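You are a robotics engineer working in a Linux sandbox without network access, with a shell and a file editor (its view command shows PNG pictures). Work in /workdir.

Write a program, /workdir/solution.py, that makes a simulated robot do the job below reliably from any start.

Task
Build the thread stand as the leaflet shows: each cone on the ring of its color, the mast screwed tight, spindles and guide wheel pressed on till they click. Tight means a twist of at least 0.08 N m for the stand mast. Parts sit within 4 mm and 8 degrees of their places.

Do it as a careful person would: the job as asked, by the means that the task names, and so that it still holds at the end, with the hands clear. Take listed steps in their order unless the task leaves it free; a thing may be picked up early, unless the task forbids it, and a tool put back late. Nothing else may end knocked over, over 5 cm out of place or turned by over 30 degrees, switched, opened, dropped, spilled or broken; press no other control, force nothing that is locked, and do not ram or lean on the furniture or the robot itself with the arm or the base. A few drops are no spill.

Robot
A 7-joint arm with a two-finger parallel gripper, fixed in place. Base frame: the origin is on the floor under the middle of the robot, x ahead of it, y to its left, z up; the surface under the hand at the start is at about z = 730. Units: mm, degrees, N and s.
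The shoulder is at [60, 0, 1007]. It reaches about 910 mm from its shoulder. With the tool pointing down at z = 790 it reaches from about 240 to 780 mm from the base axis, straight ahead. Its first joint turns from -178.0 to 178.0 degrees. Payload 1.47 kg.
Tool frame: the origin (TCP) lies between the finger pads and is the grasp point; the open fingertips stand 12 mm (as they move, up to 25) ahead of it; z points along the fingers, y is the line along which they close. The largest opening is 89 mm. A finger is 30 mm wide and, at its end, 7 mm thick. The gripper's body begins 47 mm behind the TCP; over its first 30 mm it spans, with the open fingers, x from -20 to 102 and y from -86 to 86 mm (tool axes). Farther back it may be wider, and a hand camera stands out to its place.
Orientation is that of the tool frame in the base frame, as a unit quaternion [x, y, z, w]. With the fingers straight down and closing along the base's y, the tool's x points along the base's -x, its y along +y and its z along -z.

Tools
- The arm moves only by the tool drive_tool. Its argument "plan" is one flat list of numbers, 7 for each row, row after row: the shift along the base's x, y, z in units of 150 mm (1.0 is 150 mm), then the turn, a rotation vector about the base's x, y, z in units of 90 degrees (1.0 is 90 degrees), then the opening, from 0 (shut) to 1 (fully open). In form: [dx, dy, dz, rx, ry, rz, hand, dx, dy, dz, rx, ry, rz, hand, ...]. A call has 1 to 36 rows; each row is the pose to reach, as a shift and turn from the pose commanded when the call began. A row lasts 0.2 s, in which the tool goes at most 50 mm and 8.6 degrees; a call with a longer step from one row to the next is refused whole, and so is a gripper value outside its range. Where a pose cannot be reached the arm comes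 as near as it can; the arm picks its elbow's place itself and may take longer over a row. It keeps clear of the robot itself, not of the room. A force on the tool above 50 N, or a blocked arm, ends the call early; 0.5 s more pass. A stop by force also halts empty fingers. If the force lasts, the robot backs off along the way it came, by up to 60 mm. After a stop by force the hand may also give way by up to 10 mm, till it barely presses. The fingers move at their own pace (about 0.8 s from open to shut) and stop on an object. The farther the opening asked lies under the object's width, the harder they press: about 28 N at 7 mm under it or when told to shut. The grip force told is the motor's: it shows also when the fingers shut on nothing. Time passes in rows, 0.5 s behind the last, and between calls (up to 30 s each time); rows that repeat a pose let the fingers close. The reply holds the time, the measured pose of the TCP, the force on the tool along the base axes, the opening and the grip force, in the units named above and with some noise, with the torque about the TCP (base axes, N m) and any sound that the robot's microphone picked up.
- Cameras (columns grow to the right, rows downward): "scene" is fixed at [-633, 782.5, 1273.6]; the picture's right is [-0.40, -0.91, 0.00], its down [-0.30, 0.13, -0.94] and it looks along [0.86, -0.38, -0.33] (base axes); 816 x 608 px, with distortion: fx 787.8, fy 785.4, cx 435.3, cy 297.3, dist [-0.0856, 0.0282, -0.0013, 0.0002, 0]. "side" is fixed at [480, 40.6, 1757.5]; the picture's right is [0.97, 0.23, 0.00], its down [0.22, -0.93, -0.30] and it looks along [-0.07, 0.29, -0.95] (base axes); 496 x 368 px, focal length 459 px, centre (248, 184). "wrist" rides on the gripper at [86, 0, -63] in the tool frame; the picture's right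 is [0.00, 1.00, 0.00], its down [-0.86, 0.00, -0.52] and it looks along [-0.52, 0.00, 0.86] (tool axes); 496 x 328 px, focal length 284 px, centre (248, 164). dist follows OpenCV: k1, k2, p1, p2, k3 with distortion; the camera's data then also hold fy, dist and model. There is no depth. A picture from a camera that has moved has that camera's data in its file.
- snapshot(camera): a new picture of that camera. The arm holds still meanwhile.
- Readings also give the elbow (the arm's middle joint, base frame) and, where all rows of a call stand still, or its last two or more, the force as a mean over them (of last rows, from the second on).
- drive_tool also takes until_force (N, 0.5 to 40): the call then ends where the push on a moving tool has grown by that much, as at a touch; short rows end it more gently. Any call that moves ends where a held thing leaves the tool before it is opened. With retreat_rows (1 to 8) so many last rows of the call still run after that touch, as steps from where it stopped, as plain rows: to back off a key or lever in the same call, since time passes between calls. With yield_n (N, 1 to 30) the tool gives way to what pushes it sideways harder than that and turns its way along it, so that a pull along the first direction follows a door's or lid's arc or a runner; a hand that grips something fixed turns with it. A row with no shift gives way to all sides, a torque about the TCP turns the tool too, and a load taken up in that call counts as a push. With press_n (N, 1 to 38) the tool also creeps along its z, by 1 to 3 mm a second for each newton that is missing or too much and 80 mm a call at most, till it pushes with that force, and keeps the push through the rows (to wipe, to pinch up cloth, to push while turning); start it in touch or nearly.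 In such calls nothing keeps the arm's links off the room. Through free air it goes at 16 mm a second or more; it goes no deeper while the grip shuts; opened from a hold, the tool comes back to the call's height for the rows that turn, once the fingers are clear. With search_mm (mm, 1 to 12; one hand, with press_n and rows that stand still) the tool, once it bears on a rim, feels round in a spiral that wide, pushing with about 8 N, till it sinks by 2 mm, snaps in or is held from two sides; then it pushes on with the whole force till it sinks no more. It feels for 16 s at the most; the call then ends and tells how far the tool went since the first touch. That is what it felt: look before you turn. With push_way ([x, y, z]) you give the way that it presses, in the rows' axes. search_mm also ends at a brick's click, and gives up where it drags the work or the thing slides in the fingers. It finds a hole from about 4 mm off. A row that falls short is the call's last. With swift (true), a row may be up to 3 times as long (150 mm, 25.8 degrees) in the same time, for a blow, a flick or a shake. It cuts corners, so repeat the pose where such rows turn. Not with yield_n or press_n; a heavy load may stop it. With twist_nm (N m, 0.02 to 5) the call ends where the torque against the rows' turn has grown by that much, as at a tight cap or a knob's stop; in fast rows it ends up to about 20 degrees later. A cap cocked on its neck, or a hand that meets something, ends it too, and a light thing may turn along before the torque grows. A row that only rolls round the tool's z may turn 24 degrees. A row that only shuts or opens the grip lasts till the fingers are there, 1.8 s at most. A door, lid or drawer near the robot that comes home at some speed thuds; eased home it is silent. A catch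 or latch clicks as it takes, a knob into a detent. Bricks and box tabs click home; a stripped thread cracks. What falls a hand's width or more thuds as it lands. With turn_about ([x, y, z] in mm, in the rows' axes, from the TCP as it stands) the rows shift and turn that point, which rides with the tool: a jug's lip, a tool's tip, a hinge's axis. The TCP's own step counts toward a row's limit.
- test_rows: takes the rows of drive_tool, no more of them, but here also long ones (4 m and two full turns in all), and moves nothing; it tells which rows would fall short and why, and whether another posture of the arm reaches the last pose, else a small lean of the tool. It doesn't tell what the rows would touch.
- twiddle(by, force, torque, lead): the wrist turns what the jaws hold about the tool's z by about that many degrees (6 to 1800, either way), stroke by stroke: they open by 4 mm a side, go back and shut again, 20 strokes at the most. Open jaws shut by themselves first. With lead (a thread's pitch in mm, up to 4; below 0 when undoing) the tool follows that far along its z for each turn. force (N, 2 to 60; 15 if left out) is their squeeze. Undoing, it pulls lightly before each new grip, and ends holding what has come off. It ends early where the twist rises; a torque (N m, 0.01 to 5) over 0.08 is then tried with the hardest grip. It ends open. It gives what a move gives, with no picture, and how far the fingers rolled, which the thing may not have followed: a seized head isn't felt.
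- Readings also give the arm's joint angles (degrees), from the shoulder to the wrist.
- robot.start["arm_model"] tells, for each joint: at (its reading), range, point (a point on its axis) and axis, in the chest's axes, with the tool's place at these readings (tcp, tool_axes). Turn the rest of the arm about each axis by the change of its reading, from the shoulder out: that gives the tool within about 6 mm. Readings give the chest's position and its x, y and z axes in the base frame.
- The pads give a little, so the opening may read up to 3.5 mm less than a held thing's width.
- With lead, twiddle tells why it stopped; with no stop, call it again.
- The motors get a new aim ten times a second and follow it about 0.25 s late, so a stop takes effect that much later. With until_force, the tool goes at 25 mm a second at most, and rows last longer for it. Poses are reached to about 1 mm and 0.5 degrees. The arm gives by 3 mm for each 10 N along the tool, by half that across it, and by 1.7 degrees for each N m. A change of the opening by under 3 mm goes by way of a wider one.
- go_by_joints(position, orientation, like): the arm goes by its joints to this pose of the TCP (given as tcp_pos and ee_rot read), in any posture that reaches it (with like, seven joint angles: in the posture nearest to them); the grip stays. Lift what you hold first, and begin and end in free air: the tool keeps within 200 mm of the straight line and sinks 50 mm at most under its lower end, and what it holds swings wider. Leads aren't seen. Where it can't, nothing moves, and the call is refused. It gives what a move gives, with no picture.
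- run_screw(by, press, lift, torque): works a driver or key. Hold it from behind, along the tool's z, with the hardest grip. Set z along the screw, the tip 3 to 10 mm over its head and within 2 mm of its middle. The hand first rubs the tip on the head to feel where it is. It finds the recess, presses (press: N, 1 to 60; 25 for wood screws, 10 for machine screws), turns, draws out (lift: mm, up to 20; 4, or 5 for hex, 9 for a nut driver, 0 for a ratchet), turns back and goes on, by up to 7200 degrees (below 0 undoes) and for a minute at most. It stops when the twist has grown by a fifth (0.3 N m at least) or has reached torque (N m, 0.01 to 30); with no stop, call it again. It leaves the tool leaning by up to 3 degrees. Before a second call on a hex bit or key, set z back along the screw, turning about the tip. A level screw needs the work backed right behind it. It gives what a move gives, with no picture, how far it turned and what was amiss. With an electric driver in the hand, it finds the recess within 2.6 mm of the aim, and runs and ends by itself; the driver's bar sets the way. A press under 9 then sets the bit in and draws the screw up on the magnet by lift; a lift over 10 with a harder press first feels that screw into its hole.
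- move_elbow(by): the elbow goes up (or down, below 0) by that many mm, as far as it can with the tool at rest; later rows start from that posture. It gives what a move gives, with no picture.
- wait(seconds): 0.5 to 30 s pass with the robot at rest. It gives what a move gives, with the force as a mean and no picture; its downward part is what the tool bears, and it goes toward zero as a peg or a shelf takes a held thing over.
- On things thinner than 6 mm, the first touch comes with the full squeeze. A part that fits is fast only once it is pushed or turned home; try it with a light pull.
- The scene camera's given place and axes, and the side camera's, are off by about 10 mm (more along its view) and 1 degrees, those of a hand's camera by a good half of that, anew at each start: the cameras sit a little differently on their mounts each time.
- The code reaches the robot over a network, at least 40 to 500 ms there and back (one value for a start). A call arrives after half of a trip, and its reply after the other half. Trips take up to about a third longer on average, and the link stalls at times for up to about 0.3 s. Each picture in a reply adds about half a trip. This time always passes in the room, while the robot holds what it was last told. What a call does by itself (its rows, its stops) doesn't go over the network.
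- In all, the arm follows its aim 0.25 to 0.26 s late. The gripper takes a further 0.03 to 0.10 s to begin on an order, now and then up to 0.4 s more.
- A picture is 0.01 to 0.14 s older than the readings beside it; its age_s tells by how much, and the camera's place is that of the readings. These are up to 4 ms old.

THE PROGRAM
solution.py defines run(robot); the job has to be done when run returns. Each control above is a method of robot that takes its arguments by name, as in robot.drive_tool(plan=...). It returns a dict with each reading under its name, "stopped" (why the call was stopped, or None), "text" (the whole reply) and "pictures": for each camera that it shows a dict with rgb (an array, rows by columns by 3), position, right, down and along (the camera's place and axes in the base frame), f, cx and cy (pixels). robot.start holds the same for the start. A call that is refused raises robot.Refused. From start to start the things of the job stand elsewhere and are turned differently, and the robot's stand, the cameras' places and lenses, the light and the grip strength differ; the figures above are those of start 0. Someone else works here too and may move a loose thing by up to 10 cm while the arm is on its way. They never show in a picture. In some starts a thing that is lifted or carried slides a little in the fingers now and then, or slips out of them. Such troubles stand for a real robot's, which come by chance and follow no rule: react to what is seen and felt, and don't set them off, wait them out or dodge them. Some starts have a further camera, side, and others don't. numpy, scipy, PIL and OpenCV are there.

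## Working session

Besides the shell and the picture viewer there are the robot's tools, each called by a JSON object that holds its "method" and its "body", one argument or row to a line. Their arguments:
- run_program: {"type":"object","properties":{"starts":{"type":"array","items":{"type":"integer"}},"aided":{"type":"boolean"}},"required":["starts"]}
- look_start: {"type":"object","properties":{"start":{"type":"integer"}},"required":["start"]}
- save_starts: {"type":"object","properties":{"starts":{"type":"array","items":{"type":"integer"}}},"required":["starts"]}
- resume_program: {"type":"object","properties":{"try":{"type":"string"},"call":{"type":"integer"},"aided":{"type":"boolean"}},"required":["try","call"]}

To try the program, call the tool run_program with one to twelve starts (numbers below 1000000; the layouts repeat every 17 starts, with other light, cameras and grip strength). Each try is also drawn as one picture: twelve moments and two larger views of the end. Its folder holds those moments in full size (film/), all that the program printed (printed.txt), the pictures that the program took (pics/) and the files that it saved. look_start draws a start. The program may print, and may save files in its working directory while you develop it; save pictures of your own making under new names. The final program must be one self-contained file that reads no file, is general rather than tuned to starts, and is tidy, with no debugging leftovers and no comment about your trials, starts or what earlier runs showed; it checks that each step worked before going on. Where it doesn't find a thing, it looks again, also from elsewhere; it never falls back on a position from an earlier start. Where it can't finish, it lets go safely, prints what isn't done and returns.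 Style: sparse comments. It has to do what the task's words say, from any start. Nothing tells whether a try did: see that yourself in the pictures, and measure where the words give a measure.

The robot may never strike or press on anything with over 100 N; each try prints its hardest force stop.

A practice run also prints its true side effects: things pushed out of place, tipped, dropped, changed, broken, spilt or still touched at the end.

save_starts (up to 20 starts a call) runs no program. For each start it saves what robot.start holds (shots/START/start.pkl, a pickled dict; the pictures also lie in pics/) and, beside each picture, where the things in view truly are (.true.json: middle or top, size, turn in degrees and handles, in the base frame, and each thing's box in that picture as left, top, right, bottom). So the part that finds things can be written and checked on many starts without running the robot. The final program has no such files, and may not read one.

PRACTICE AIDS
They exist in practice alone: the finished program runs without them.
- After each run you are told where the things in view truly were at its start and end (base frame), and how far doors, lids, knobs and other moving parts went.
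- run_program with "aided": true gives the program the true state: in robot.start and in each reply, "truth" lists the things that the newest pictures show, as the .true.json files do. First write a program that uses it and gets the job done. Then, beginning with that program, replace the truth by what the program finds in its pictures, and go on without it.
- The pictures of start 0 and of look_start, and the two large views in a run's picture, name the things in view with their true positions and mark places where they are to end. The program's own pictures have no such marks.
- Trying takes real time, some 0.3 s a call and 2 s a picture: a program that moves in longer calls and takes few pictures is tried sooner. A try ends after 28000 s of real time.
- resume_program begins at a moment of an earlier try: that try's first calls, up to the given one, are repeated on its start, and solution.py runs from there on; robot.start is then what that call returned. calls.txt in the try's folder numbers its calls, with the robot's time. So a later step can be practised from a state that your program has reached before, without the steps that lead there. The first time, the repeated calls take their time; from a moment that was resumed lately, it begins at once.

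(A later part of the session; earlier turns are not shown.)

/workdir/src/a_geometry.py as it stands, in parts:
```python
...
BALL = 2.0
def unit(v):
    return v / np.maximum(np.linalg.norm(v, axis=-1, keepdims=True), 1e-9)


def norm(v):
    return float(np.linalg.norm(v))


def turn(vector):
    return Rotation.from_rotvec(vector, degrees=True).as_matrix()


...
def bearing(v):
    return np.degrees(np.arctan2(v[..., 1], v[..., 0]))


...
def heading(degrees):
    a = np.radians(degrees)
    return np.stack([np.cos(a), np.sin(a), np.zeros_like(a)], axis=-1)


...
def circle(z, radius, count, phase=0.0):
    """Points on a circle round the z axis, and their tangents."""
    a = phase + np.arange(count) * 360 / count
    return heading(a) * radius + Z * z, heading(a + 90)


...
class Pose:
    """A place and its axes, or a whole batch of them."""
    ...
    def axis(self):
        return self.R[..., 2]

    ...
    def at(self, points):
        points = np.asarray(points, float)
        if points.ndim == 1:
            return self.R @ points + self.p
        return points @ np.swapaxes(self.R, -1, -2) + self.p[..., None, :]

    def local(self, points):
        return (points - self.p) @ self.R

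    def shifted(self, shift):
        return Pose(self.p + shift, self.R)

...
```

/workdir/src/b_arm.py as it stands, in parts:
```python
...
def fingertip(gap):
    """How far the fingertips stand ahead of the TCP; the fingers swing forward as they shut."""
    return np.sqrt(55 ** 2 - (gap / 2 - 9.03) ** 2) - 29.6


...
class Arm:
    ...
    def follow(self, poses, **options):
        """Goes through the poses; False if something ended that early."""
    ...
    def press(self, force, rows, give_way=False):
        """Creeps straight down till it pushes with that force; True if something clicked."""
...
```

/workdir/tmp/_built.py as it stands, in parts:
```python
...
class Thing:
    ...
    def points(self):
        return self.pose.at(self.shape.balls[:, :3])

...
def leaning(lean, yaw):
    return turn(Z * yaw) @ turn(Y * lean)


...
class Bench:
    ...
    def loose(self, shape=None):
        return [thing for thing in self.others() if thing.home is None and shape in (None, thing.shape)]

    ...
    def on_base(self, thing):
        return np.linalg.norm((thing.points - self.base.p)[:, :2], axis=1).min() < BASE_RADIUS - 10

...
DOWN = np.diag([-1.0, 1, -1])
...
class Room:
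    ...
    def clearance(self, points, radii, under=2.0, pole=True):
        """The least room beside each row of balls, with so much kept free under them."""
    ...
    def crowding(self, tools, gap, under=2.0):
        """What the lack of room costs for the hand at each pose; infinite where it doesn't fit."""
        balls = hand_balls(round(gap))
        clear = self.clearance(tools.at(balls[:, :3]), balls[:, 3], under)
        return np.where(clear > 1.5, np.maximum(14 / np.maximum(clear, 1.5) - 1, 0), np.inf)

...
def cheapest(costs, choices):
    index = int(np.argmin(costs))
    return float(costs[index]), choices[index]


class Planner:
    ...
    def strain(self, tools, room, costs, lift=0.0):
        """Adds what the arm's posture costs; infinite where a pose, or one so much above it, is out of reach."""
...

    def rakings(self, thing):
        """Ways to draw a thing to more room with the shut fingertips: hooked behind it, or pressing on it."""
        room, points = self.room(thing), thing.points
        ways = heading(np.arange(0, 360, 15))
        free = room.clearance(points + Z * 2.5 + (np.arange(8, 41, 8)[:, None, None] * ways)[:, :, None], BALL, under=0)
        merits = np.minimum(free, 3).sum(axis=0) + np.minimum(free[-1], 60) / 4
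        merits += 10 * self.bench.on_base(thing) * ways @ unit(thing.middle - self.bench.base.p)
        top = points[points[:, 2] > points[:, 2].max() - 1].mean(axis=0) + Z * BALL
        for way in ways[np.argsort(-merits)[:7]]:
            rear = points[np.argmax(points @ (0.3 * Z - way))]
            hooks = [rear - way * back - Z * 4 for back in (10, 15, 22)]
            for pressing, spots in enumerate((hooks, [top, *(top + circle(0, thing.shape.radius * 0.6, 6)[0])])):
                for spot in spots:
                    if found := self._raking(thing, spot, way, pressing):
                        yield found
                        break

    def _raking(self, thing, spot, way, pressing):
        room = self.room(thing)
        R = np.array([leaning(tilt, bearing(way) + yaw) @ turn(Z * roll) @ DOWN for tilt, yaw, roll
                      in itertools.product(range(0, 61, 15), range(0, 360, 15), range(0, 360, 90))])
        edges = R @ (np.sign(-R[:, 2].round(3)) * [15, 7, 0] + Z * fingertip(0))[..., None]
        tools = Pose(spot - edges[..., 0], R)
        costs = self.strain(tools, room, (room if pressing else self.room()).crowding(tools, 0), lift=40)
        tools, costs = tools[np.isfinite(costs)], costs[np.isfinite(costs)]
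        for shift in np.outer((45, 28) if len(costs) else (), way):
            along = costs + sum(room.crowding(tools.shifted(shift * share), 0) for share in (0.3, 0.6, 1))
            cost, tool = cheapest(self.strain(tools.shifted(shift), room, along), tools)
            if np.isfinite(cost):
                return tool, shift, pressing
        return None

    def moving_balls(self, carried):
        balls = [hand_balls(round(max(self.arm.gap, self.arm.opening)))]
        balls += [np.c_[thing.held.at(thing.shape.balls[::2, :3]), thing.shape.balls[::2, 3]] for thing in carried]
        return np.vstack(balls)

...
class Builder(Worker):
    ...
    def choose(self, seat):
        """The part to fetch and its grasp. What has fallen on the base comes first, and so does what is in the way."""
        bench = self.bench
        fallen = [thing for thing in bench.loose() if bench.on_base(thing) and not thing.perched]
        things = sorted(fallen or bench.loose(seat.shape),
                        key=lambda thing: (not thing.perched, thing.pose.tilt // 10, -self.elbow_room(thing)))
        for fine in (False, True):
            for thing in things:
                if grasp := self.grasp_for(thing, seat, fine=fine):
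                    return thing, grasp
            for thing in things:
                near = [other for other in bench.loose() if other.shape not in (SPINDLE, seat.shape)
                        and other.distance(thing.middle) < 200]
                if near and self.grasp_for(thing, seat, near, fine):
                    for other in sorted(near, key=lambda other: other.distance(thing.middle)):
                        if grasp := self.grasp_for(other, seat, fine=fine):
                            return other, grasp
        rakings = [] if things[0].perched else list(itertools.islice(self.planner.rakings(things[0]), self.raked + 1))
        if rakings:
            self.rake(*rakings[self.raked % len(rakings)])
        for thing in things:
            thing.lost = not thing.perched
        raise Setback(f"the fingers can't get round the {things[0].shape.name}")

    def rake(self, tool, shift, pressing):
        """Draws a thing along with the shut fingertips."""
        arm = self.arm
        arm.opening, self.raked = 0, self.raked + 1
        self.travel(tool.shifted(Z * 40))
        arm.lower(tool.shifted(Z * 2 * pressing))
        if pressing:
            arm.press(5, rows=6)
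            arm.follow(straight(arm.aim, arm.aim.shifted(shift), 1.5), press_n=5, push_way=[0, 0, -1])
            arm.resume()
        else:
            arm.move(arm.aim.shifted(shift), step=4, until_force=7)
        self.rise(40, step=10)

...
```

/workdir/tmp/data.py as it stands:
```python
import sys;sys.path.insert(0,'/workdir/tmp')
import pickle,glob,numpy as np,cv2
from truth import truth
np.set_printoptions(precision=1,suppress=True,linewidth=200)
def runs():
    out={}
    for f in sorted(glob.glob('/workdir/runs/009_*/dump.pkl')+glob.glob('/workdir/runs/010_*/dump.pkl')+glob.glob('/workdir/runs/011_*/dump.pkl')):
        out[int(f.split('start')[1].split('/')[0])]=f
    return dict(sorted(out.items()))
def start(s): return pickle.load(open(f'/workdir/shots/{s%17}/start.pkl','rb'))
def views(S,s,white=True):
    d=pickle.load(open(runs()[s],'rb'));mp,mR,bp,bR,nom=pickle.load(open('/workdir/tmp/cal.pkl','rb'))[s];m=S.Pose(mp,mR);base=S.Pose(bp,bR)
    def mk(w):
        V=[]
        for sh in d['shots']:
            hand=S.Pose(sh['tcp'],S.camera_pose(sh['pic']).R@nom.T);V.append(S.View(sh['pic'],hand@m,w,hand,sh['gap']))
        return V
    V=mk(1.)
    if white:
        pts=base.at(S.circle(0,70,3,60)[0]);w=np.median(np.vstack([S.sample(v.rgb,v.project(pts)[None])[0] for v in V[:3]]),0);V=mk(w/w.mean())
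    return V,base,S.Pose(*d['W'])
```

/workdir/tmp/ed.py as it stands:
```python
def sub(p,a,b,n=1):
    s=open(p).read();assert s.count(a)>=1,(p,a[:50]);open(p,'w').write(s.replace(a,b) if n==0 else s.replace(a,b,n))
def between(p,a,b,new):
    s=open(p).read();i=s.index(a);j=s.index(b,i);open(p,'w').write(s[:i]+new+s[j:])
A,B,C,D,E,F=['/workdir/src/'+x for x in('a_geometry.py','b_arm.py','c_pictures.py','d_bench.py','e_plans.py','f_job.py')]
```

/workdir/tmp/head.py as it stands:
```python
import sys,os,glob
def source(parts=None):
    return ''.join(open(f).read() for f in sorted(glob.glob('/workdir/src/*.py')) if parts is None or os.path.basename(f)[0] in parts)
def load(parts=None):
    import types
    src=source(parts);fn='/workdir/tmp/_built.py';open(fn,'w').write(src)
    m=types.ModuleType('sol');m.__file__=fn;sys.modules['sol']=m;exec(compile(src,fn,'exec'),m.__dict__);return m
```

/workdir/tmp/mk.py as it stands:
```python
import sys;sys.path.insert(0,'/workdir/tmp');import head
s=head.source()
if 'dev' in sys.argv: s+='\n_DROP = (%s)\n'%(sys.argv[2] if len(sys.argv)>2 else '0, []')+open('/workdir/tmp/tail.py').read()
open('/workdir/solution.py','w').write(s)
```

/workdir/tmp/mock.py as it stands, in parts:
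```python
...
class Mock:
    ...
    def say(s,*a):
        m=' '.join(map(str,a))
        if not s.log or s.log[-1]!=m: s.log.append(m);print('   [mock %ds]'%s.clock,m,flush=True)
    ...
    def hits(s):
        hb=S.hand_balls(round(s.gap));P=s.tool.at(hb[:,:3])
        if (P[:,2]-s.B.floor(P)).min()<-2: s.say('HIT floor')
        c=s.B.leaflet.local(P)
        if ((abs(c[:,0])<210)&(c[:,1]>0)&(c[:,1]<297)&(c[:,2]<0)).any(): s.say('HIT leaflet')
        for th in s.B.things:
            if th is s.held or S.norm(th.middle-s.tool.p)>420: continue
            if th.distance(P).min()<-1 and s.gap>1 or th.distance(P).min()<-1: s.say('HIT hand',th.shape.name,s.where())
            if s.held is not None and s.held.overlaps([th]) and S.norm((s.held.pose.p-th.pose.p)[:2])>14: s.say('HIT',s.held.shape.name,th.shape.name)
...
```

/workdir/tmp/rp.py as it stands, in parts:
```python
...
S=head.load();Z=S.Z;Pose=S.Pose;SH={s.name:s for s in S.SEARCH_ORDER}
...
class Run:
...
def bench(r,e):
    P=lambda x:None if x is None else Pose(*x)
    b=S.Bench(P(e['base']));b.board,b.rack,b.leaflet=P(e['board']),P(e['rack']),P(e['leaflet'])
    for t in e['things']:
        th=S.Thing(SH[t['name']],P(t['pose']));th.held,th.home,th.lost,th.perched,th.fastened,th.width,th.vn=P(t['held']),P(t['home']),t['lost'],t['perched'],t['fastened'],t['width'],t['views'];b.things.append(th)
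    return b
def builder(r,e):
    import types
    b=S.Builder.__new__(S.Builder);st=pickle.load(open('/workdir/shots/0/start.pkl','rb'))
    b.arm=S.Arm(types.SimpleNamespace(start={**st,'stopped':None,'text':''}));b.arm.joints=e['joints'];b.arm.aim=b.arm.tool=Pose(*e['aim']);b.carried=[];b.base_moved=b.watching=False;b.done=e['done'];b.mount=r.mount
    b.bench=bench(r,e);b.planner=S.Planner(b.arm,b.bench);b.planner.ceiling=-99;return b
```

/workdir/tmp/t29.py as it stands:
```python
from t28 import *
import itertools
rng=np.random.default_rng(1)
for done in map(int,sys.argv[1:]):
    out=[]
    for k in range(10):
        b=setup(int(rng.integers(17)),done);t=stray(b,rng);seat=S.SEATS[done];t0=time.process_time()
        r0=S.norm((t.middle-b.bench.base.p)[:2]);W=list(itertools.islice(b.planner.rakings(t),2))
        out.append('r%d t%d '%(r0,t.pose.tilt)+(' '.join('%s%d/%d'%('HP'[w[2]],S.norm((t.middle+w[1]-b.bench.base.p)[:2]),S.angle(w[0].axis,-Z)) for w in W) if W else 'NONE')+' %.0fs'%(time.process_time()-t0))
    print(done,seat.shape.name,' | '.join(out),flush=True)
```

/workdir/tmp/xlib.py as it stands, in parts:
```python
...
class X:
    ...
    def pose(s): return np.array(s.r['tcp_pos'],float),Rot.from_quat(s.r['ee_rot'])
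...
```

```bash
cd /workdir/tmp && cat > e5.py <<'EOF'
from ed import *
between(E,"        for way in ways[np.argsort(-merits)[:7]]:","    def _raking",'''        ways = ways[np.argsort(-merits)[:8]]
        for pressing, way in itertools.product((False, True), ways):
            rear = points[np.argmax(points @ (0.3 * Z - way))]
            spots = ([top, *(top + circle(0, thing.shape.radius * 0.6, 6)[0])] if pressing
                     else [rear - way * back - Z * down for back, down in ((12, 4), (18, 4), (9, 2), (25, 4))])
            for spot in spots:
                if found := self._raking(thing, spot, way, pressing):
                    yield found
                    break

''')
EOF
python3 e5.py; cat > t33.py <<'EOF'
from rp import *
import itertools,time
r=Run(sys.argv[1]);e=[e for e in r.ev['list'] if e['kind']=='choose' and e['call']>=int(sys.argv[2])][0];b=builder(r,e)
t=[t for t in b.bench.loose() if b.bench.on_base(t)][0];t0=time.process_time()
for w in b.planner.rakings(t): print('HP'[w[2]],S.bearing(w[1]).round(),S.norm(w[1]),w[0].p,w[0].axis*100,'%.0fs'%(time.process_time()-t0))
EOF
export OMP_NUM_THREADS=1 OPENBLAS_NUM_THREADS=1; (timeout 560 python3 t29.py 3 5 6 > o1.txt 2>&1 &  (python3 t33.py 019_start51 255; timeout 500 python3 t29.py 12 14 )> o2.txt 2>&1; wait); cat o1.txt o2.txt
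```

```text
3 felt pad r34 t0 P79/59 P78/59 8s | r83 t0 H128/45 H127/29 4s | r79 t0 P124/0 P123/0 9s | r90 t0 H123/59 H129/59 2s | r36 t0 P81/59 P80/59 7s | r72 t0 H116/45 H117/45 2s | r46 t0 P91/45 P91/45 7s | r79 t0 H123/45 H119/45 7s | r81 t19 H124/45 H109/29 1s | r63 t19 H69/59 P107/29 7s
5 felt pad r78 t0 H122/45 H120/45 3s | r73 t0 H117/45 H118/29 3s | r63 t19 H108/45 H106/45 4s | r67 t19 H95/45 H109/45 4s | r61 t0 H106/59 H105/59 4s | r90 t19 H118/29 H130/29 2s | r81 t19 H121/45 H104/59 7s | r32 t19 P60/59 P75/45 9s | r72 t19 P98/14 P100/14 8s | r57 t19 P101/29 P102/29 7s
6 cone holder r80 t0 H123/0 H125/0 1s | r49 t95 P76/0 P94/0 7s | r87 t95 H132/29 H131/29 4s | r33 t95 P78/29 P78/29 8s | r47 t95 P89/29 P91/14 7s | r76 t95 H103/45 H114/45 6s | r42 t95 P43/45 17s | r79 t0 H105/0 H116/14 1s | r53 t95 H52/59 P92/59 7s | r72 t95 P110/59 P116/59 7s
P -135.0 45.00000000000001 [504.2 357.6 810.5] [ 50.   50.  -70.7] 8s
P -150.0 45.0 [504.2 357.6 810.5] [ 50.   50.  -70.7] 8s
P -120.0 45.0 [504.2 357.6 810.5] [ 50.   50.  -70.7] 8s
P -105.0 45.0 [504.2 357.6 810.5] [ 50.   50.  -70.7] 9s
P -165.0 45.0 [504.2 357.6 810.5] [ 50.   50.  -70.7] 9s
P 180.0 28.0 [504.2 357.6 810.5] [ 50.   50.  -70.7] 9s
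P -90.0 45.0 [488.  357.6 810.5] [ 50.   50.  -70.7] 10s
P 165.0 28.000000000000004 [517.9 392.5 810.5] [ 18.3 -68.3 -70.7] 11s
12 retainer r34 t180 NONE 18s | r83 t0 H124/29 P127/59 7s | r79 t180 P124/0 18s | r18 t89 P45/14 P44/14 8s | r86 t0 P131/59 P129/59 7s | r73 t0 P118/14 P115/14 11s | r42 t89 P87/14 P86/29 7s | r35 t0 NONE 17s | r60 t89 H105/45 P104/45 6s | r46 t180 P87/59 P90/59 7s
14 retainer r90 t0 H134/29 H132/29 4s | r76 t89 H121/29 H120/29 2s | r89 t0 P133/59 P131/59 7s | r79 t0 H124/29 H123/29 2s | r84 t0 H128/29 H124/29 4s | r55 t89 H100/29 H99/29 1s | r25 t180 H20/45 P68/29 7s | r33 t0 P78/45 P77/29 7s | r31 t180 NONE 17s | r46 t180 P91/45 P89/45 7s
```

```bash
cd /workdir/tmp && cat > e6.py <<'EOF'
from ed import *
between(E,"    def rakings(self, thing)","    def moving_balls",'''    def rakings(self, thing):
        """Ways to draw a thing to more room with the shut fingertips: by its hole, from behind, or by its top."""
        shape, points, ways = thing.shape, thing.points, heading(np.arange(0, 360, 15))
        paths = points + Z * 2.5 + (np.arange(8, 41, 8)[:, None, None] * ways)[:, :, None]
        free = self.room(thing).clearance(paths, BALL, under=0)
        merits = np.minimum(free, 3).sum(axis=0) + np.minimum(free[-1], 60) / 4
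        merits += 10 * self.bench.on_base(thing) * ways @ unit(thing.middle - self.bench.base.p)
        ways = ways[np.argsort(-merits)[:6]]
        hole = thing.pose.at(Z * shape.height * (thing.pose.tilt < 90))
        top = points[points[:, 2] > points[:, 2].max() - 1].mean(axis=0) + Z * BALL
        tries = [(hole, way, True, 45) for way in ways if shape.height < 50 and abs(thing.pose.axis[2]) > 0.7]
        tries += [(points[np.argmax(points @ (0.3 * Z - way))] - way * back - Z * 4, way, False, 0)
                  for way in ways for back in (12, 20)]
        tries += [(spot, way, True, 0) for way in ways for spot in (top, *(top + circle(0, shape.radius * 0.6, 4)[0]))]
        return filter(None, (self._raking(thing, *each) for each in tries))

    def _raking(self, thing, spot, way, pressing, roll):
        room = self.room(thing)
        R = np.array([leaning(tilt, bearing(way) + yaw) @ turn(Z * spin) @ DOWN for tilt, yaw, spin
                      in itertools.product(range(30 * bool(roll), 61, 15), range(0, 360, 15), range(roll, 360, 90))])
        lowest = R @ (np.sign(-R[:, 2].round(3)) * [15, 7, 0] + Z * fingertip(0))[..., None]
        tools = Pose(spot - lowest[..., 0], R)
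        costs = self.strain(tools, room, (room if pressing else self.room()).crowding(tools, 0), lift=40)
        tools, costs = tools[np.isfinite(costs)], costs[np.isfinite(costs)]
        for shift in np.outer((45, 28) if len(costs) else (), way):
            along = costs + sum(room.crowding(tools.shifted(shift * share), 0) for share in (0.3, 0.6, 1))
            cost, tool = cheapest(self.strain(tools.shifted(shift), room, along), tools)
            if np.isfinite(cost):
                return tool, shift, pressing
        return None

''')
sub(F,'''        rakings = [] if things[0].perched else list(itertools.islice(self.planner.rakings(things[0]), self.raked + 1))
        if rakings:
            self.rake(*rakings[self.raked % len(rakings)])
''','''        if not things[0].perched:
            if rakings := list(itertools.islice(self.planner.rakings(things[0]), 3 * self.raked + 1)):
                self.rake(*rakings[3 * self.raked % len(rakings)])
''')
sub(F,"arm.press(5, rows=6)\n            arm.follow(straight","arm.press(5, rows=8)\n            arm.follow(straight")
EOF
python3 e6.py; export OMP_NUM_THREADS=1 OPENBLAS_NUM_THREADS=1; (timeout 560 python3 t29.py 3 5 6 > o1.txt 2>&1 &  (python3 t33.py 019_start51 255 | head -8; timeout 500 python3 t29.py 12 14 )> o2.txt 2>&1; wait); cat o1.txt o2.txt
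```

```text
3 felt pad r34 t0 P79/59 P79/59 5s | r83 t0 P127/29 P125/29 1s | r79 t0 P124/0 P123/0 6s | r90 t0 H123/59 H129/59 2s | r36 t0 P81/45 P80/45 1s | r72 t0 P116/29 P112/29 1s | r46 t0 P91/45 P91/45 1s | r79 t0 P124/45 P121/45 1s | r81 t19 P124/29 P126/29 1s | r63 t19 P107/59 P108/59 1s
5 felt pad r78 t0 P122/29 P120/29 1s | r73 t0 P109/29 P114/29 1s | r63 t19 P107/29 P108/29 1s | r67 t19 P112/29 P111/29 1s | r61 t0 P106/45 P103/45 1s | r90 t19 P118/29 P125/29 1s | r81 t19 P125/45 P123/45 1s | r32 t19 P60/14 P59/45 6s | r72 t19 P99/59 P112/59 1s | r57 t19 P101/29 P102/29 1s
6 cone holder r80 t0 P117/59 H123/0 2s | r49 t95 P76/0 P76/0 3s | r87 t95 H131/29 P128/14 3s | r33 t95 P78/29 P78/29 3s | r47 t95 P89/29 P89/59 3s | r76 t95 P119/45 P119/45 4s | r42 t95 NONE 8s | r79 t0 P105/29 P107/29 1s | r53 t95 P92/59 P92/59 4s | r72 t95 P110/59 P110/59 4s
P -135.0 45.00000000000001 [490.9 349.2 808.1] [ 61.2  35.4 -70.7] 1s
P -150.0 45.0 [490.9 349.2 808.1] [ 61.2  35.4 -70.7] 1s
P -120.0 45.0 [490.9 349.2 808.1] [ 61.2  35.4 -70.7] 1s
P -105.0 45.0 [490.9 349.2 808.1] [ 61.2  35.4 -70.7] 1s
P -165.0 45.0 [490.9 349.2 808.1] [ 61.2  35.4 -70.7] 1s
P 180.0 45.0 [498.8 339.  808.1] [ 50.   50.  -70.7] 1s
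P -135.0 45.00000000000001 [504.2 357.6 810.5] [ 50.   50.  -70.7] 4s
P -135.0 45.00000000000001 [518.4 360.2 810.5] [ 61.2  35.4 -70.7] 4s
12 retainer r34 t180 NONE 10s | r83 t0 P127/45 P128/45 1s | r79 t180 NONE 9s | r18 t89 P45/14 P44/14 4s | r86 t0 P131/45 P129/45 1s | r73 t0 P118/14 P115/14 8s | r42 t89 P87/14 P87/59 3s | r35 t0 NONE 9s | r60 t89 H105/29 P104/45 3s | r46 t180 P64/59 P87/59 4s
14 retainer r90 t0 P134/29 P135/29 1s | r76 t89 H121/29 H121/45 1s | r89 t0 P133/45 P131/45 1s | r79 t0 P124/29 P123/29 1s | r84 t0 P129/29 P126/29 1s | r55 t89 H100/29 H99/29 2s | r25 t180 P68/45 P68/59 5s | r33 t0 P78/45 P78/59 4s | r31 t180 NONE 9s | r46 t180 P91/45 P89/45 1s
```

```bash
cd /workdir/tmp && python3 - <<'EOF'
from ed import *
sub('mock.py',"        c=s.B.leaflet.local(P)\n","        c=s.B.leaflet.local(P)\n        if s.B.board.local(P)[:,0].max()>575: s.say('HIT wall')\n")
EOF
export OMP_NUM_THREADS=1 OPENBLAS_NUM_THREADS=1; (timeout 570 python3 mock.py 14 13 6 > o1.txt 2>&1 &  timeout 570 python3 mock.py 15 9 2 > o2.txt 2>&1; wait); cat o1.txt o2.txt | cut -c1-200; cd ..; python3 tmp/mk.py dev "0.3, range(0,17)"
```

```text
--- layout 14
=== layout 14 seated 17 in order True sim 610s calls 262 pics 68 real 122s
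--- layout 13
=== layout 13 seated 17 in order True sim 619s calls 271 pics 70 real 125s
--- layout 6
   [mock 267s] set down green cone 0 fall -0.1
   [mock 318s] set down blue cone 98 fall 0.3
=== layout 6 seated 17 in order True sim 647s calls 271 pics 73 real 155s
--- layout 15
=== layout 15 seated 17 in order True sim 616s calls 255 pics 71 real 133s
--- layout 9
=== layout 9 seated 17 in order True sim 602s calls 250 pics 70 real 119s
--- layout 2
=== layout 2 seated 17 in order True sim 631s calls 272 pics 71 real 124s
```

{"method": "run_program", "body": {
  "starts": [46,47,48,49,51,52,53,54]
}}

```text
start 46: the program ran to its end; ended at 473 s after 301 calls; force stops 0; side effects: none; picture: runs/020_start46/film.png
truly, at the start (base frame, mm): felt pad middle [202.0, 576.0, 746.0], turned -45.0 degrees; cone holder middle [389.0, 534.0, 761.0], turned -133.0 degrees; gold thread cone middle [286.0, 236.0, 772.0], turned -89.0 degrees; cone retainer middle [464.0, 97.0, 744.0], turned -26.0 degrees; felt pad middle [402.0, 725.0, 735.0], turned 43.0 degrees; cone holder middle [392.0, 663.0, 743.0], turned -32.0 degrees; green thread cone middle [265.0, 640.0, 783.0], turned -45.0 degrees; cone retainer middle [417.0, 117.0, 737.0], turned 117.0 degrees; felt pad middle [358.0, 156.0, 735.0], turned 137.0 degrees; cone holder middle [263.0, 503.0, 761.0], turned -62.0 degrees; blue thread cone middle [78.0, 456.0, 772.0], turned 110.0 degrees; cone retainer middle [737.0, 257.0, 748.0], turned 13.0 degrees; cone spindle middle [536.0, 253.0, 810.0], turned -45.0 degrees; cone spindle middle [502.0, 219.0, 810.0], turned -45.0 degrees; cone spindle middle [468.0, 185.0, 810.0], turned -45.0 degrees; stand mast middle [598.0, 315.0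, 836.0], turned -45.0 degrees
truly, at the end (base frame, mm): felt pad middle [483.0, 412.0, 766.0], turned -75.0 degrees; cone holder middle [458.0, 315.0, 791.0], turned 157.0 degrees; gold thread cone middle [286.0, 236.0, 772.0], turned -89.0 degrees; cone retainer middle [464.0, 97.0, 744.0], turned -26.0 degrees; felt pad middle [386.0, 386.0, 766.0], turned 72.0 degrees; cone holder middle [194.0, 440.0, 754.0], turned 172.0 degrees; green thread cone middle [265.0, 640.0, 783.0], turned -45.0 degrees; cone retainer middle [417.0, 117.0, 737.0], turned 117.0 degrees; felt pad middle [457.0, 315.0, 766.0], turned -176.0 degrees; cone holder middle [483.0, 412.0, 791.0], turned -61.0 degrees; blue thread cone middle [78.0, 456.0, 772.0], turned 110.0 degrees; cone retainer middle [737.0, 257.0, 748.0], turned 13.0 degrees; cone spindle middle [483.0, 412.0, 815.0], turned -15.0 degrees; cone spindle middle [457.0, 315.0, 815.0], turned -31.0 degrees; cone spindle middle [386.0, 386.0, 815.0], turned -24.0 degrees; stand mast middle [598.0, 315.0, 836.0], turned -45.0 degrees
Trying again: it found no way there; nothing moved.
Trying again: it found no way there; nothing moved.
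Trying again: it found no way there; nothing moved.
Trying again: it found no way there; nothing moved.
Trying again: it found no way there; nothing moved.
Trying again: it found no way there; nothing moved.
Trying again: it found no way there; nothing moved.
Trying again: it found no way there; nothing moved.
Trying again: it found no way there; nothing moved.
Trying again: it found no way there; nothing moved.
Trying again: it found no way there; nothing moved.
Trying again: it found no way there; nothing moved.
Trying again: it found no way there; nothing moved.
Trying again: it found no way there; nothing moved.
Trying again: it found no way there; nothing moved.
Trying again: it found no way there; nothing moved.
Trying again: it found no way there; nothing moved.
Not finished: it found no way there; nothing moved. Still to be fitted: cone holder, blue cone, green cone, gold cone, retainer, retainer, retainer, mast, guide wheel.

start 47: the program ran to its end; ended at 2078 s after 797 calls; force stops 0; side effects: none; picture: runs/020_start47/film.png
truly, at the start (base frame, mm): felt pad middle [252.0, 274.0, 735.0], turned -106.0 degrees; cone holder middle [118.0, 397.0, 750.0], turned 4.0 degrees; gold thread cone middle [365.0, 557.0, 783.0], turned -119.0 degrees; cone retainer middle [296.0, 218.0, 737.0], turned -11.0 degrees; felt pad middle [195.0, 446.0, 746.0], turned 118.0 degrees; cone holder middle [353.0, 255.0, 761.0], turned -57.0 degrees; green thread cone middle [265.0, 640.0, 783.0], turned -45.0 degrees; cone retainer middle [460.0, 82.0, 737.0], turned -126.0 degrees; felt pad middle [320.0, 457.0, 746.0], turned -45.0 degrees; cone holder middle [409.0, 213.0, 761.0], turned 24.0 degrees; blue thread cone middle [29.0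, 435.0, 753.0], turned -43.0 degrees; cone retainer middle [523.0, 18.0, 737.0], turned 170.0 degrees; cone spindle middle [536.0, 253.0, 810.0], turned -45.0 degrees; cone spindle middle [502.0, 219.0, 810.0], turned -45.0 degrees; cone spindle middle [468.0, 185.0, 810.0], turned -45.0 degrees; stand mast middle [598.0, 315.0, 836.0], turned -45.0 degrees
truly, at the end (base frame, mm): felt pad middle [385.0, 385.0, 766.0], turned -91.0 degrees; cone holder middle [483.0, 411.0, 791.0], turned -53.0 degrees; gold thread cone middle [383.0, 386.0, 813.0], turned -99.0 degrees; cone retainer middle [483.0, 412.0, 863.0], turned 38.0 degrees; felt pad middle [456.0, 314.0, 766.0], turned 67.0 degrees; cone holder middle [457.0, 314.0, 791.0], turned -6.0 degrees; green thread cone middle [457.0, 313.0, 813.0], turned -135.0 degrees; cone retainer middle [386.0, 386.0, 863.0], turned -125.0 degrees; felt pad middle [483.0, 412.0, 766.0], turned -32.0 degrees; cone holder middle [385.0, 385.0, 791.0], turned 112.0 degrees; blue thread cone middle [484.0, 412.0, 813.0], turned 21.0 degrees; cone retainer middle [457.0, 314.0, 863.0], turned -145.0 degrees; cone spindle middle [457.0, 314.0, 815.0], turned -60.0 degrees; cone spindle middle [483.0, 411.0, 815.0], turned 8.0 degrees; cone spindle middle [386.0, 386.0, 815.0], turned -70.0 degrees; stand mast middle [442.0, 370.0, 861.0], turned -51.0 degrees
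Trying again: the spindle slipped out of the fingers.
Trying again: the fingers can't get round the spindle.
Trying again: the fingers can't get round the spindle.
Trying again: the fingers can't get round the spindle.
Trying again: the fingers can't get round the spindle.
Trying again: the felt pad slipped out of the fingers.
Trying again: the felt pad slipped out of the fingers.
Trying again: the cone holder slipped out of the fingers.
Trying again: the retainer slipped out of the fingers.
Trying again: the mast slipped out of the fingers.
Trying again: the fingers can't get round the mast.
Trying again: the fingers can't get round the mast.
Trying again: the fingers can't get round the mast.
Trying again: the fingers can't get round the mast.
Trying again: the fingers can't get round the mast.
Trying again: the fingers can't get round the mast.
Trying again: the fingers can't get round the mast.
Trying again: the fingers can't get round the mast.
Trying again: the fingers can't get round the mast.

start 48: the program ran to its end; ended at 1349 s after 670 calls; force stops 0; side effects: none; picture: runs/020_start48/film.png
truly, at the start (base frame, mm): felt pad middle [96.0, 682.0, 746.0], turned -45.0 degrees; cone holder middle [137.0, 552.0, 761.0], turned 47.0 degrees; gold thread cone middle [229.0, 811.0, 777.0], turned 28.0 degrees; cone retainer middle [339.0, 224.0, 744.0], turned 76.0 degrees; felt pad middle [155.0, 623.0, 746.0], turned -45.0 degrees; cone holder middle [81.0, 507.0, 761.0], turned -50.0 degrees; green thread cone middle [159.0, 746.0, 783.0], turned -45.0 degrees; cone retainer middle [218.0, 331.0, 737.0], turned 99.0 degrees; felt pad middle [146.0, 410.0, 743.0], turned 124.0 degrees; cone holder middle [279.0, 254.0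, 750.0], turned -176.0 degrees; blue thread cone middle [220.0, 685.0, 783.0], turned -45.0 degrees; cone retainer middle [522.0, 141.0, 743.0], turned 78.0 degrees; cone spindle middle [430.0, 359.0, 810.0], turned -45.0 degrees; cone spindle middle [396.0, 325.0, 810.0], turned -45.0 degrees; cone spindle middle [362.0, 291.0, 810.0], turned -45.0 degrees; stand mast middle [492.0, 421.0, 836.0], turned -45.0 degrees
truly, at the end (base frame, mm): felt pad middle [329.0, 420.0, 766.0], turned -127.0 degrees; cone holder middle [329.0, 419.0, 791.0], turned -29.0 degrees; gold thread cone middle [291.0, 511.0, 813.0], turned 1.0 degrees; cone retainer middle [290.0, 512.0, 863.0], turned 166.0 degrees; felt pad middle [390.0, 499.0, 766.0], turned -123.0 degrees; cone holder middle [390.0, 500.0, 791.0], turned -62.0 degrees; green thread cone middle [330.0, 419.0, 813.0], turned -93.0 degrees; cone retainer middle [390.0, 500.0, 863.0], turned 92.0 degrees; felt pad middle [290.0, 513.0, 766.0], turned 73.0 degrees; cone holder middle [290.0, 512.0, 791.0], turned -178.0 degrees; blue thread cone middle [390.0, 499.0, 813.0], turned -98.0 degrees; cone retainer middle [330.0, 420.0, 863.0], turned 170.0 degrees; cone spindle middle [390.0, 500.0, 815.0], turned -22.0 degrees; cone spindle middle [290.0, 512.0, 815.0], turned -11.0 degrees; cone spindle middle [330.0, 419.0, 815.0], turned -82.0 degrees; stand mast middle [336.0, 477.0, 861.0], turned -46.0 degrees
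Trying again: the spindle slipped out of the fingers.
Trying again: the felt pad slipped out of the fingers.
Trying again: the cone holder slipped out of the fingers.
Trying again: the cone holder slipped out of the fingers.
Trying again: the gold cone slipped out of the fingers.
Trying again: the fingers can't get round the gold cone.
Trying again: the fingers can't get round the gold cone.
Trying again: the fingers can't get round the gold cone.
Trying again: the retainer slipped out of the fingers.

start 49: the program ran to its end; ended at 872 s after 463 calls; force stops 0; side effects: none; picture: runs/020_start49/film.png
truly, at the start (base frame, mm): felt pad middle [118.0, 574.0, 746.0], turned 80.0 degrees; cone holder middle [206.0, 414.0, 750.0], turned -107.0 degrees; gold thread cone middle [318.0, 650.0, 783.0], turned 95.0 degrees; cone retainer middle [653.0, 179.0, 737.0], turned 96.0 degrees; felt pad middle [226.0, 623.0, 746.0], turned -45.0 degrees; cone holder middle [256.0, 438.0, 761.0], turned 111.0 degrees; green thread cone middle [230.0, 746.0, 783.0], turned -45.0 degrees; cone retainer middle [679.0, 398.0, 744.0], turned 176.0 degrees; felt pad middle [148.0, 485.0, 744.0], turned 28.0 degrees; cone holder middle [298.0, 300.0, 750.0], turned -180.0 degrees; blue thread cone middle [317.0, 796.0, 777.0], turned 107.0 degrees; cone retainer middle [602.0, 152.0, 744.0], turned 39.0 degrees; cone spindle middle [501.0, 359.0, 810.0], turned -45.0 degrees; cone spindle middle [467.0, 325.0, 810.0], turned -45.0 degrees; cone spindle middle [433.0, 291.0, 810.0], turned -45.0 degrees; stand mast middle [562.0, 421.0, 836.0], turned -45.0 degrees
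truly, at the end (base frame, mm): felt pad middle [422.0, 421.0, 766.0], turned 66.0 degrees; cone holder middle [350.0, 492.0, 791.0], turned -113.0 degrees; gold thread cone middle [352.0, 492.0, 813.0], turned 125.0 degrees; cone retainer middle [448.0, 518.0, 863.0], turned -159.0 degrees; felt pad middle [447.0, 518.0, 766.0], turned -52.0 degrees; cone holder middle [422.0, 421.0, 791.0], turned 98.0 degrees; green thread cone middle [422.0, 421.0, 813.0], turned -118.0 degrees; cone retainer middle [351.0, 493.0, 863.0], turned -154.0 degrees; felt pad middle [351.0, 492.0, 766.0], turned -29.0 degrees; cone holder middle [447.0, 519.0, 791.0], turned -166.0 degrees; blue thread cone middle [446.0, 520.0, 813.0], turned 16.0 degrees; cone retainer middle [422.0, 421.0, 863.0], turned 127.0 degrees; cone spindle middle [448.0, 518.0, 815.0], turned -15.0 degrees; cone spindle middle [422.0, 421.0, 815.0], turned -60.0 degrees; cone spindle middle [351.0, 492.0, 815.0], turned -106.0 degrees; stand mast middle [407.0, 477.0, 861.0], turned -8.0 degrees
Trying again: the spindle slipped out of the fingers.
Trying again: the spindle slipped out of the fingers.
Trying again: the felt pad slipped out of the fingers.
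Trying again: the cone holder slipped out of the fingers.

start 51: the program ran to its end; ended at 1194 s after 657 calls; force stops 0; side effects: none; picture: runs/020_start51/film.png
truly, at the start (base frame, mm): felt pad middle [314.0, 284.0, 735.0], turned 116.0 degrees; cone holder middle [279.0, 369.0, 761.0], turned -6.0 degrees; gold thread cone middle [166.0, 427.0, 772.0], turned -89.0 degrees; cone retainer middle [426.0, 179.0, 737.0], turned -23.0 degrees; felt pad middle [332.0, 517.0, 746.0], turned -45.0 degrees; cone holder middle [209.0, 528.0, 761.0], turned 125.0 degrees; green thread cone middle [369.0, 638.0, 783.0], turned -98.0 degrees; cone retainer middle [809.0, 239.0, 748.0], turned -158.0 degrees; felt pad middle [391.0, 457.0, 746.0], turned -45.0 degrees; cone holder middle [342.0, 384.0, 761.0], turned 52.0 degrees; blue thread cone middle [465.0, 559.0, 783.0], turned 155.0 degrees; cone retainer middle [578.0, 155.0, 748.0], turned -43.0 degrees; cone spindle middle [607.0, 253.0, 810.0], turned -45.0 degrees; cone spindle middle [573.0, 219.0, 810.0], turned -45.0 degrees; cone spindle middle [539.0, 185.0, 810.0], turned -45.0 degrees; stand mast middle [668.0, 315.0, 836.0], turned -45.0 degrees
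truly, at the end (base frame, mm): felt pad middle [554.0, 412.0, 766.0], turned 99.0 degrees; cone holder middle [457.0, 387.0, 791.0], turned 4.0 degrees; gold thread cone middle [457.0, 386.0, 813.0], turned 145.0 degrees; cone retainer middle [528.0, 315.0, 863.0], turned -144.0 degrees; felt pad middle [456.0, 387.0, 766.0], turned -75.0 degrees; cone holder middle [554.0, 412.0, 791.0], turned 129.0 degrees; green thread cone middle [528.0, 314.0, 813.0], turned -135.0 degrees; cone retainer middle [456.0, 387.0, 863.0], turned -83.0 degrees; felt pad middle [528.0, 315.0, 766.0], turned -76.0 degrees; blue thread cone middle [553.0, 411.0, 813.0], turned 179.0 degrees; cone retainer middle [553.0, 412.0, 863.0], turned -10.0 degrees; cone spindle middle [457.0, 386.0, 815.0], turned 153.0 degrees; cone spindle middle [528.0, 315.0, 815.0], turned -17.0 degrees; cone spindle middle [554.0, 412.0, 815.0], turned -22.0 degrees; stand mast middle [513.0, 371.0, 861.0], turned -71.0 degrees; thread guide wheel middle [513.0, 371.0, 956.0], turned -134.0 degrees
Trying again: the spindle slipped out of the fingers.
Trying again: the felt pad slipped out of the fingers.
Trying again: the felt pad slipped out of the fingers.
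Trying again: the cone holder slipped out of the fingers.
Trying again: the blue cone slipped out of the fingers.
Trying again: the blue cone slipped out of the fingers.
Trying again: the green cone slipped out of the fingers.
Trying again: the gold cone slipped out of the fingers.
Trying again: the retainer slipped out of the fingers.

start 52: the program ran to its end; ended at 639 s after 419 calls; force stops 0; side effects: none; picture: runs/020_start52/film.png
truly, at the start (base frame, mm): felt pad middle [434.0, 266.0, 746.0], turned -3.0 degrees; cone holder middle [318.0, -11.0, 750.0], turned -85.0 degrees; gold thread cone middle [584.0, 172.0, 783.0], turned -52.0 degrees; cone retainer middle [463.0, -299.0, 748.0], turned -155.0 degrees; felt pad middle [338.0, 207.0, 742.0], turned -69.0 degrees; cone holder middle [470.0, 192.0, 761.0], turned 135.0 degrees; green thread cone middle [642.0, 270.0, 783.0], turned 146.0 degrees; cone retainer middle [318.0, -71.0, 737.0], turned 180.0 degrees; felt pad middle [500.0, 97.0, 746.0], turned -90.0 degrees; cone holder middle [389.0, -9.0, 761.0], turned -155.0 degrees; blue thread cone middle [384.0, 114.0, 783.0], turned 57.0 degrees; cone retainer middle [547.0, -197.0, 748.0], turned -180.0 degrees; cone spindle middle [508.0, -200.0, 810.0], turned -90.0 degrees; cone spindle middle [460.0, -200.0, 810.0], turned -90.0 degrees; cone spindle middle [412.0, -200.0, 810.0], turned -90.0 degrees; stand mast middle [595.0, -200.0, 836.0], turned -90.0 degrees
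truly, at the end (base frame, mm): felt pad middle [434.0, 266.0, 746.0], turned -3.0 degrees; cone holder middle [318.0, -11.0, 750.0], turned -85.0 degrees; gold thread cone middle [584.0, 172.0, 783.0], turned -52.0 degrees; cone retainer middle [463.0, -299.0, 748.0], turned -155.0 degrees; felt pad middle [338.0, 207.0, 742.0], turned -69.0 degrees; cone holder middle [470.0, 192.0, 761.0], turned 135.0 degrees; green thread cone middle [642.0, 270.0, 783.0], turned 146.0 degrees; cone retainer middle [318.0, -71.0, 737.0], turned 180.0 degrees; felt pad middle [500.0, 97.0, 746.0], turned -90.0 degrees; cone holder middle [389.0, -9.0, 761.0], turned -155.0 degrees; blue thread cone middle [384.0, 114.0, 783.0], turned 57.0 degrees; cone retainer middle [547.0, -197.0, 748.0], turned -180.0 degrees; cone spindle middle [583.0, -50.0, 815.0], turned 159.0 degrees; cone spindle middle [496.0, -100.0, 815.0], turned -75.0 degrees; cone spindle middle [400.0, -365.0, 747.0], turned 46.0 degrees; stand mast middle [595.0, -200.0, 836.0], turned -90.0 degrees
Trying again: the spindle slipped out of the fingers.
Trying again: the spindle slipped out of the fingers.
Not finished: the part kept coming to rest short of its place. Still to be fitted: spindle, felt pad, felt pad, felt pad, cone holder, cone holder, cone holder, blue cone, green cone, gold cone, retainer, retainer, retainer, mast, guide wheel.

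start 53: the program ran to its end; ended at 357 s after 197 calls; force stops 0; side effects: none; picture: runs/020_start53/film.png
truly, at the start (base frame, mm): felt pad middle [386.0, 771.0, 742.0], turned 110.0 degrees; cone holder middle [390.0, 548.0, 761.0], turned -154.0 degrees; gold thread cone middle [458.0, 589.0, 783.0], turned -45.0 degrees; cone retainer middle [544.0, 175.0, 748.0], turned -87.0 degrees; felt pad middle [212.0, 577.0, 746.0], turned -76.0 degrees; cone holder middle [357.0, 387.0, 761.0], turned -103.0 degrees; green thread cone middle [306.0, 541.0, 783.0], turned 128.0 degrees; cone retainer middle [494.0, 209.0, 744.0], turned 27.0 degrees; felt pad middle [248.0, 443.0, 742.0], turned 158.0 degrees; cone holder middle [440.0, 237.0, 750.0], turned 95.0 degrees; blue thread cone middle [397.0, 650.0, 783.0], turned -45.0 degrees; cone retainer middle [619.0, 195.0, 748.0], turned 90.0 degrees; cone spindle middle [607.0, 324.0, 810.0], turned -45.0 degrees; cone spindle middle [573.0, 290.0, 810.0], turned -45.0 degrees; cone spindle middle [539.0, 256.0, 810.0], turned -45.0 degrees; stand mast middle [668.0, 385.0, 836.0], turned -45.0 degrees
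truly, at the end (base frame, mm): felt pad middle [386.0, 771.0, 742.0], turned 110.0 degrees; cone holder middle [390.0, 548.0, 761.0], turned -154.0 degrees; gold thread cone middle [458.0, 589.0, 783.0], turned -45.0 degrees; cone retainer middle [544.0, 175.0, 748.0], turned -87.0 degrees; felt pad middle [212.0, 577.0, 746.0], turned -76.0 degrees; cone holder middle [357.0, 387.0, 761.0], turned -103.0 degrees; green thread cone middle [306.0, 541.0, 783.0], turned 128.0 degrees; cone retainer middle [494.0, 209.0, 744.0], turned 27.0 degrees; felt pad middle [248.0, 443.0, 742.0], turned 158.0 degrees; cone holder middle [440.0, 237.0, 750.0], turned 95.0 degrees; blue thread cone middle [397.0, 650.0, 783.0], turned -45.0 degrees; cone retainer middle [619.0, 195.0, 748.0], turned 90.0 degrees; cone spindle middle [318.0, 442.0, 747.0], turned 150.0 degrees; cone spindle middle [528.0, 386.0, 815.0], turned -44.0 degrees; cone spindle middle [554.0, 483.0, 815.0], turned -59.0 degrees; stand mast middle [668.0, 385.0, 836.0], turned -45.0 degrees
Trying again: the spindle slipped out of the fingers.
Trying again: the spindle slipped out of the fingers.
Trying again: it found no way there; nothing moved.
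Trying again: it found no way there; nothing moved.
Trying again: it found no way there; nothing moved.
Trying again: it found no way there; nothing moved.
Trying again: it found no way there; nothing moved.
Trying again: it found no way there; nothing moved.
Trying again: it found no way there; nothing moved.
Trying again: it found no way there; nothing moved.
Trying again: it found no way there; nothing moved.
Trying again: it found no way there; nothing moved.
Trying again: it found no way there; nothing moved.
Trying again: it found no way there; nothing moved.
Trying again: it found no way there; nothing moved.
Trying again: it found no way there; nothing moved.
Trying again: it found no way there; nothing moved.
Trying again: it found no way there; nothing moved.
Trying again: it found no way there; nothing moved.
Not finished: it found no way there; nothing moved. Still to be fitted: spindle, felt pad, felt pad, felt pad, cone holder, cone holder, cone holder, blue cone, green cone, gold cone, retainer, retainer, retainer, mast, guide wheel.

start 54: the program ran to its end; ended at 1021 s after 539 calls; force stops 0; side effects: none; picture: runs/020_start54/film.png
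truly, at the start (base frame, mm): felt pad middle [306.0, 319.0, 742.0], turned 4.0 degrees; cone holder middle [219.0, 608.0, 761.0], turned 9.0 degrees; gold thread cone middle [165.0, 556.0, 783.0], turned 133.0 degrees; cone retainer middle [620.0, 299.0, 748.0], turned 137.0 degrees; felt pad middle [296.0, 552.0, 746.0], turned -45.0 degrees; cone holder middle [176.0, 480.0, 761.0], turned -119.0 degrees; green thread cone middle [269.0, 666.0, 783.0], turned 129.0 degrees; cone retainer middle [378.0, 266.0, 748.0], turned -67.0 degrees; felt pad middle [356.0, 493.0, 746.0], turned -45.0 degrees; cone holder middle [273.0, 479.0, 761.0], turned 92.0 degrees; blue thread cone middle [441.0, 743.0, 753.0], turned -61.0 degrees; cone retainer middle [680.0, 367.0, 748.0], turned 133.0 degrees; cone spindle middle [571.0, 288.0, 810.0], turned -45.0 degrees; cone spindle middle [537.0, 254.0, 810.0], turned -45.0 degrees; cone spindle middle [504.0, 221.0, 810.0], turned -45.0 degrees; stand mast middle [633.0, 350.0, 836.0], turned -45.0 degrees
truly, at the end (base frame, mm): felt pad middle [421.0, 422.0, 766.0], turned -8.0 degrees; cone holder middle [421.0, 421.0, 791.0], turned -23.0 degrees; gold thread cone middle [422.0, 422.0, 813.0], turned 89.0 degrees; cone retainer middle [492.0, 350.0, 863.0], turned 154.0 degrees; felt pad middle [518.0, 447.0, 766.0], turned -79.0 degrees; cone holder middle [493.0, 350.0, 791.0], turned 158.0 degrees; green thread cone middle [494.0, 349.0, 813.0], turned 110.0 degrees; cone retainer middle [519.0, 448.0, 863.0], turned -8.0 degrees; felt pad middle [492.0, 350.0, 766.0], turned -91.0 degrees; cone holder middle [518.0, 448.0, 791.0], turned 38.0 degrees; blue thread cone middle [519.0, 448.0, 813.0], turned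 -53.0 degrees; cone retainer middle [422.0, 422.0, 863.0], turned 178.0 degrees; cone spindle middle [518.0, 447.0, 815.0], turned -15.0 degrees; cone spindle middle [421.0, 422.0, 815.0], turned -148.0 degrees; cone spindle middle [492.0, 350.0, 815.0], turned -60.0 degrees; stand mast middle [477.0, 406.0, 861.0], turned -2.0 degrees
Trying again: the spindle slipped out of the fingers.
Trying again: the felt pad slipped out of the fingers.
Trying again: the felt pad slipped out of the fingers.
Trying again: the cone holder slipped out of the fingers.
Trying again: the cone holder slipped out of the fingers.
Trying again: the green cone slipped out of the fingers.
```

```bash
cd /workdir; ls runs | tail -20; wc -l src/*; cat tmp/tr.sh; cat tmp/mk.py
```

```text
017_start40
017_start41
018_start40
018_start43
018_start44
018_start45
019_start46
019_start47
019_start48
019_start49
019_start50
019_start51
020_start46
020_start47
020_start48
020_start49
020_start51
020_start52
020_start53
020_start54
  327 src/a_geometry.py
  194 src/b_arm.py
  255 src/c_pictures.py
  263 src/d_bench.py
  323 src/e_plans.py
  542 src/f_job.py
 1904 total
#!/bin/bash
# tr.sh run [from-regex to-regex] : trace without the moves
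grep -v '^ *[0-9.]* #[0-9]*    *\(drive\|pic\)' /workdir/runs/$1/trace.txt | grep -v '!! install\| held  ' | sed 's/np.float64//g; s/  */ /g' | cut -c1-${W:-170}
import sys;sys.path.insert(0,'/workdir/tmp');import head
s=head.source()
if 'dev' in sys.argv: s+='\n_DROP = (%s)\n'%(sys.argv[2] if len(sys.argv)>2 else '0, []')+open('/workdir/tmp/tail.py').read()
open('/workdir/solution.py','w').write(s)
```

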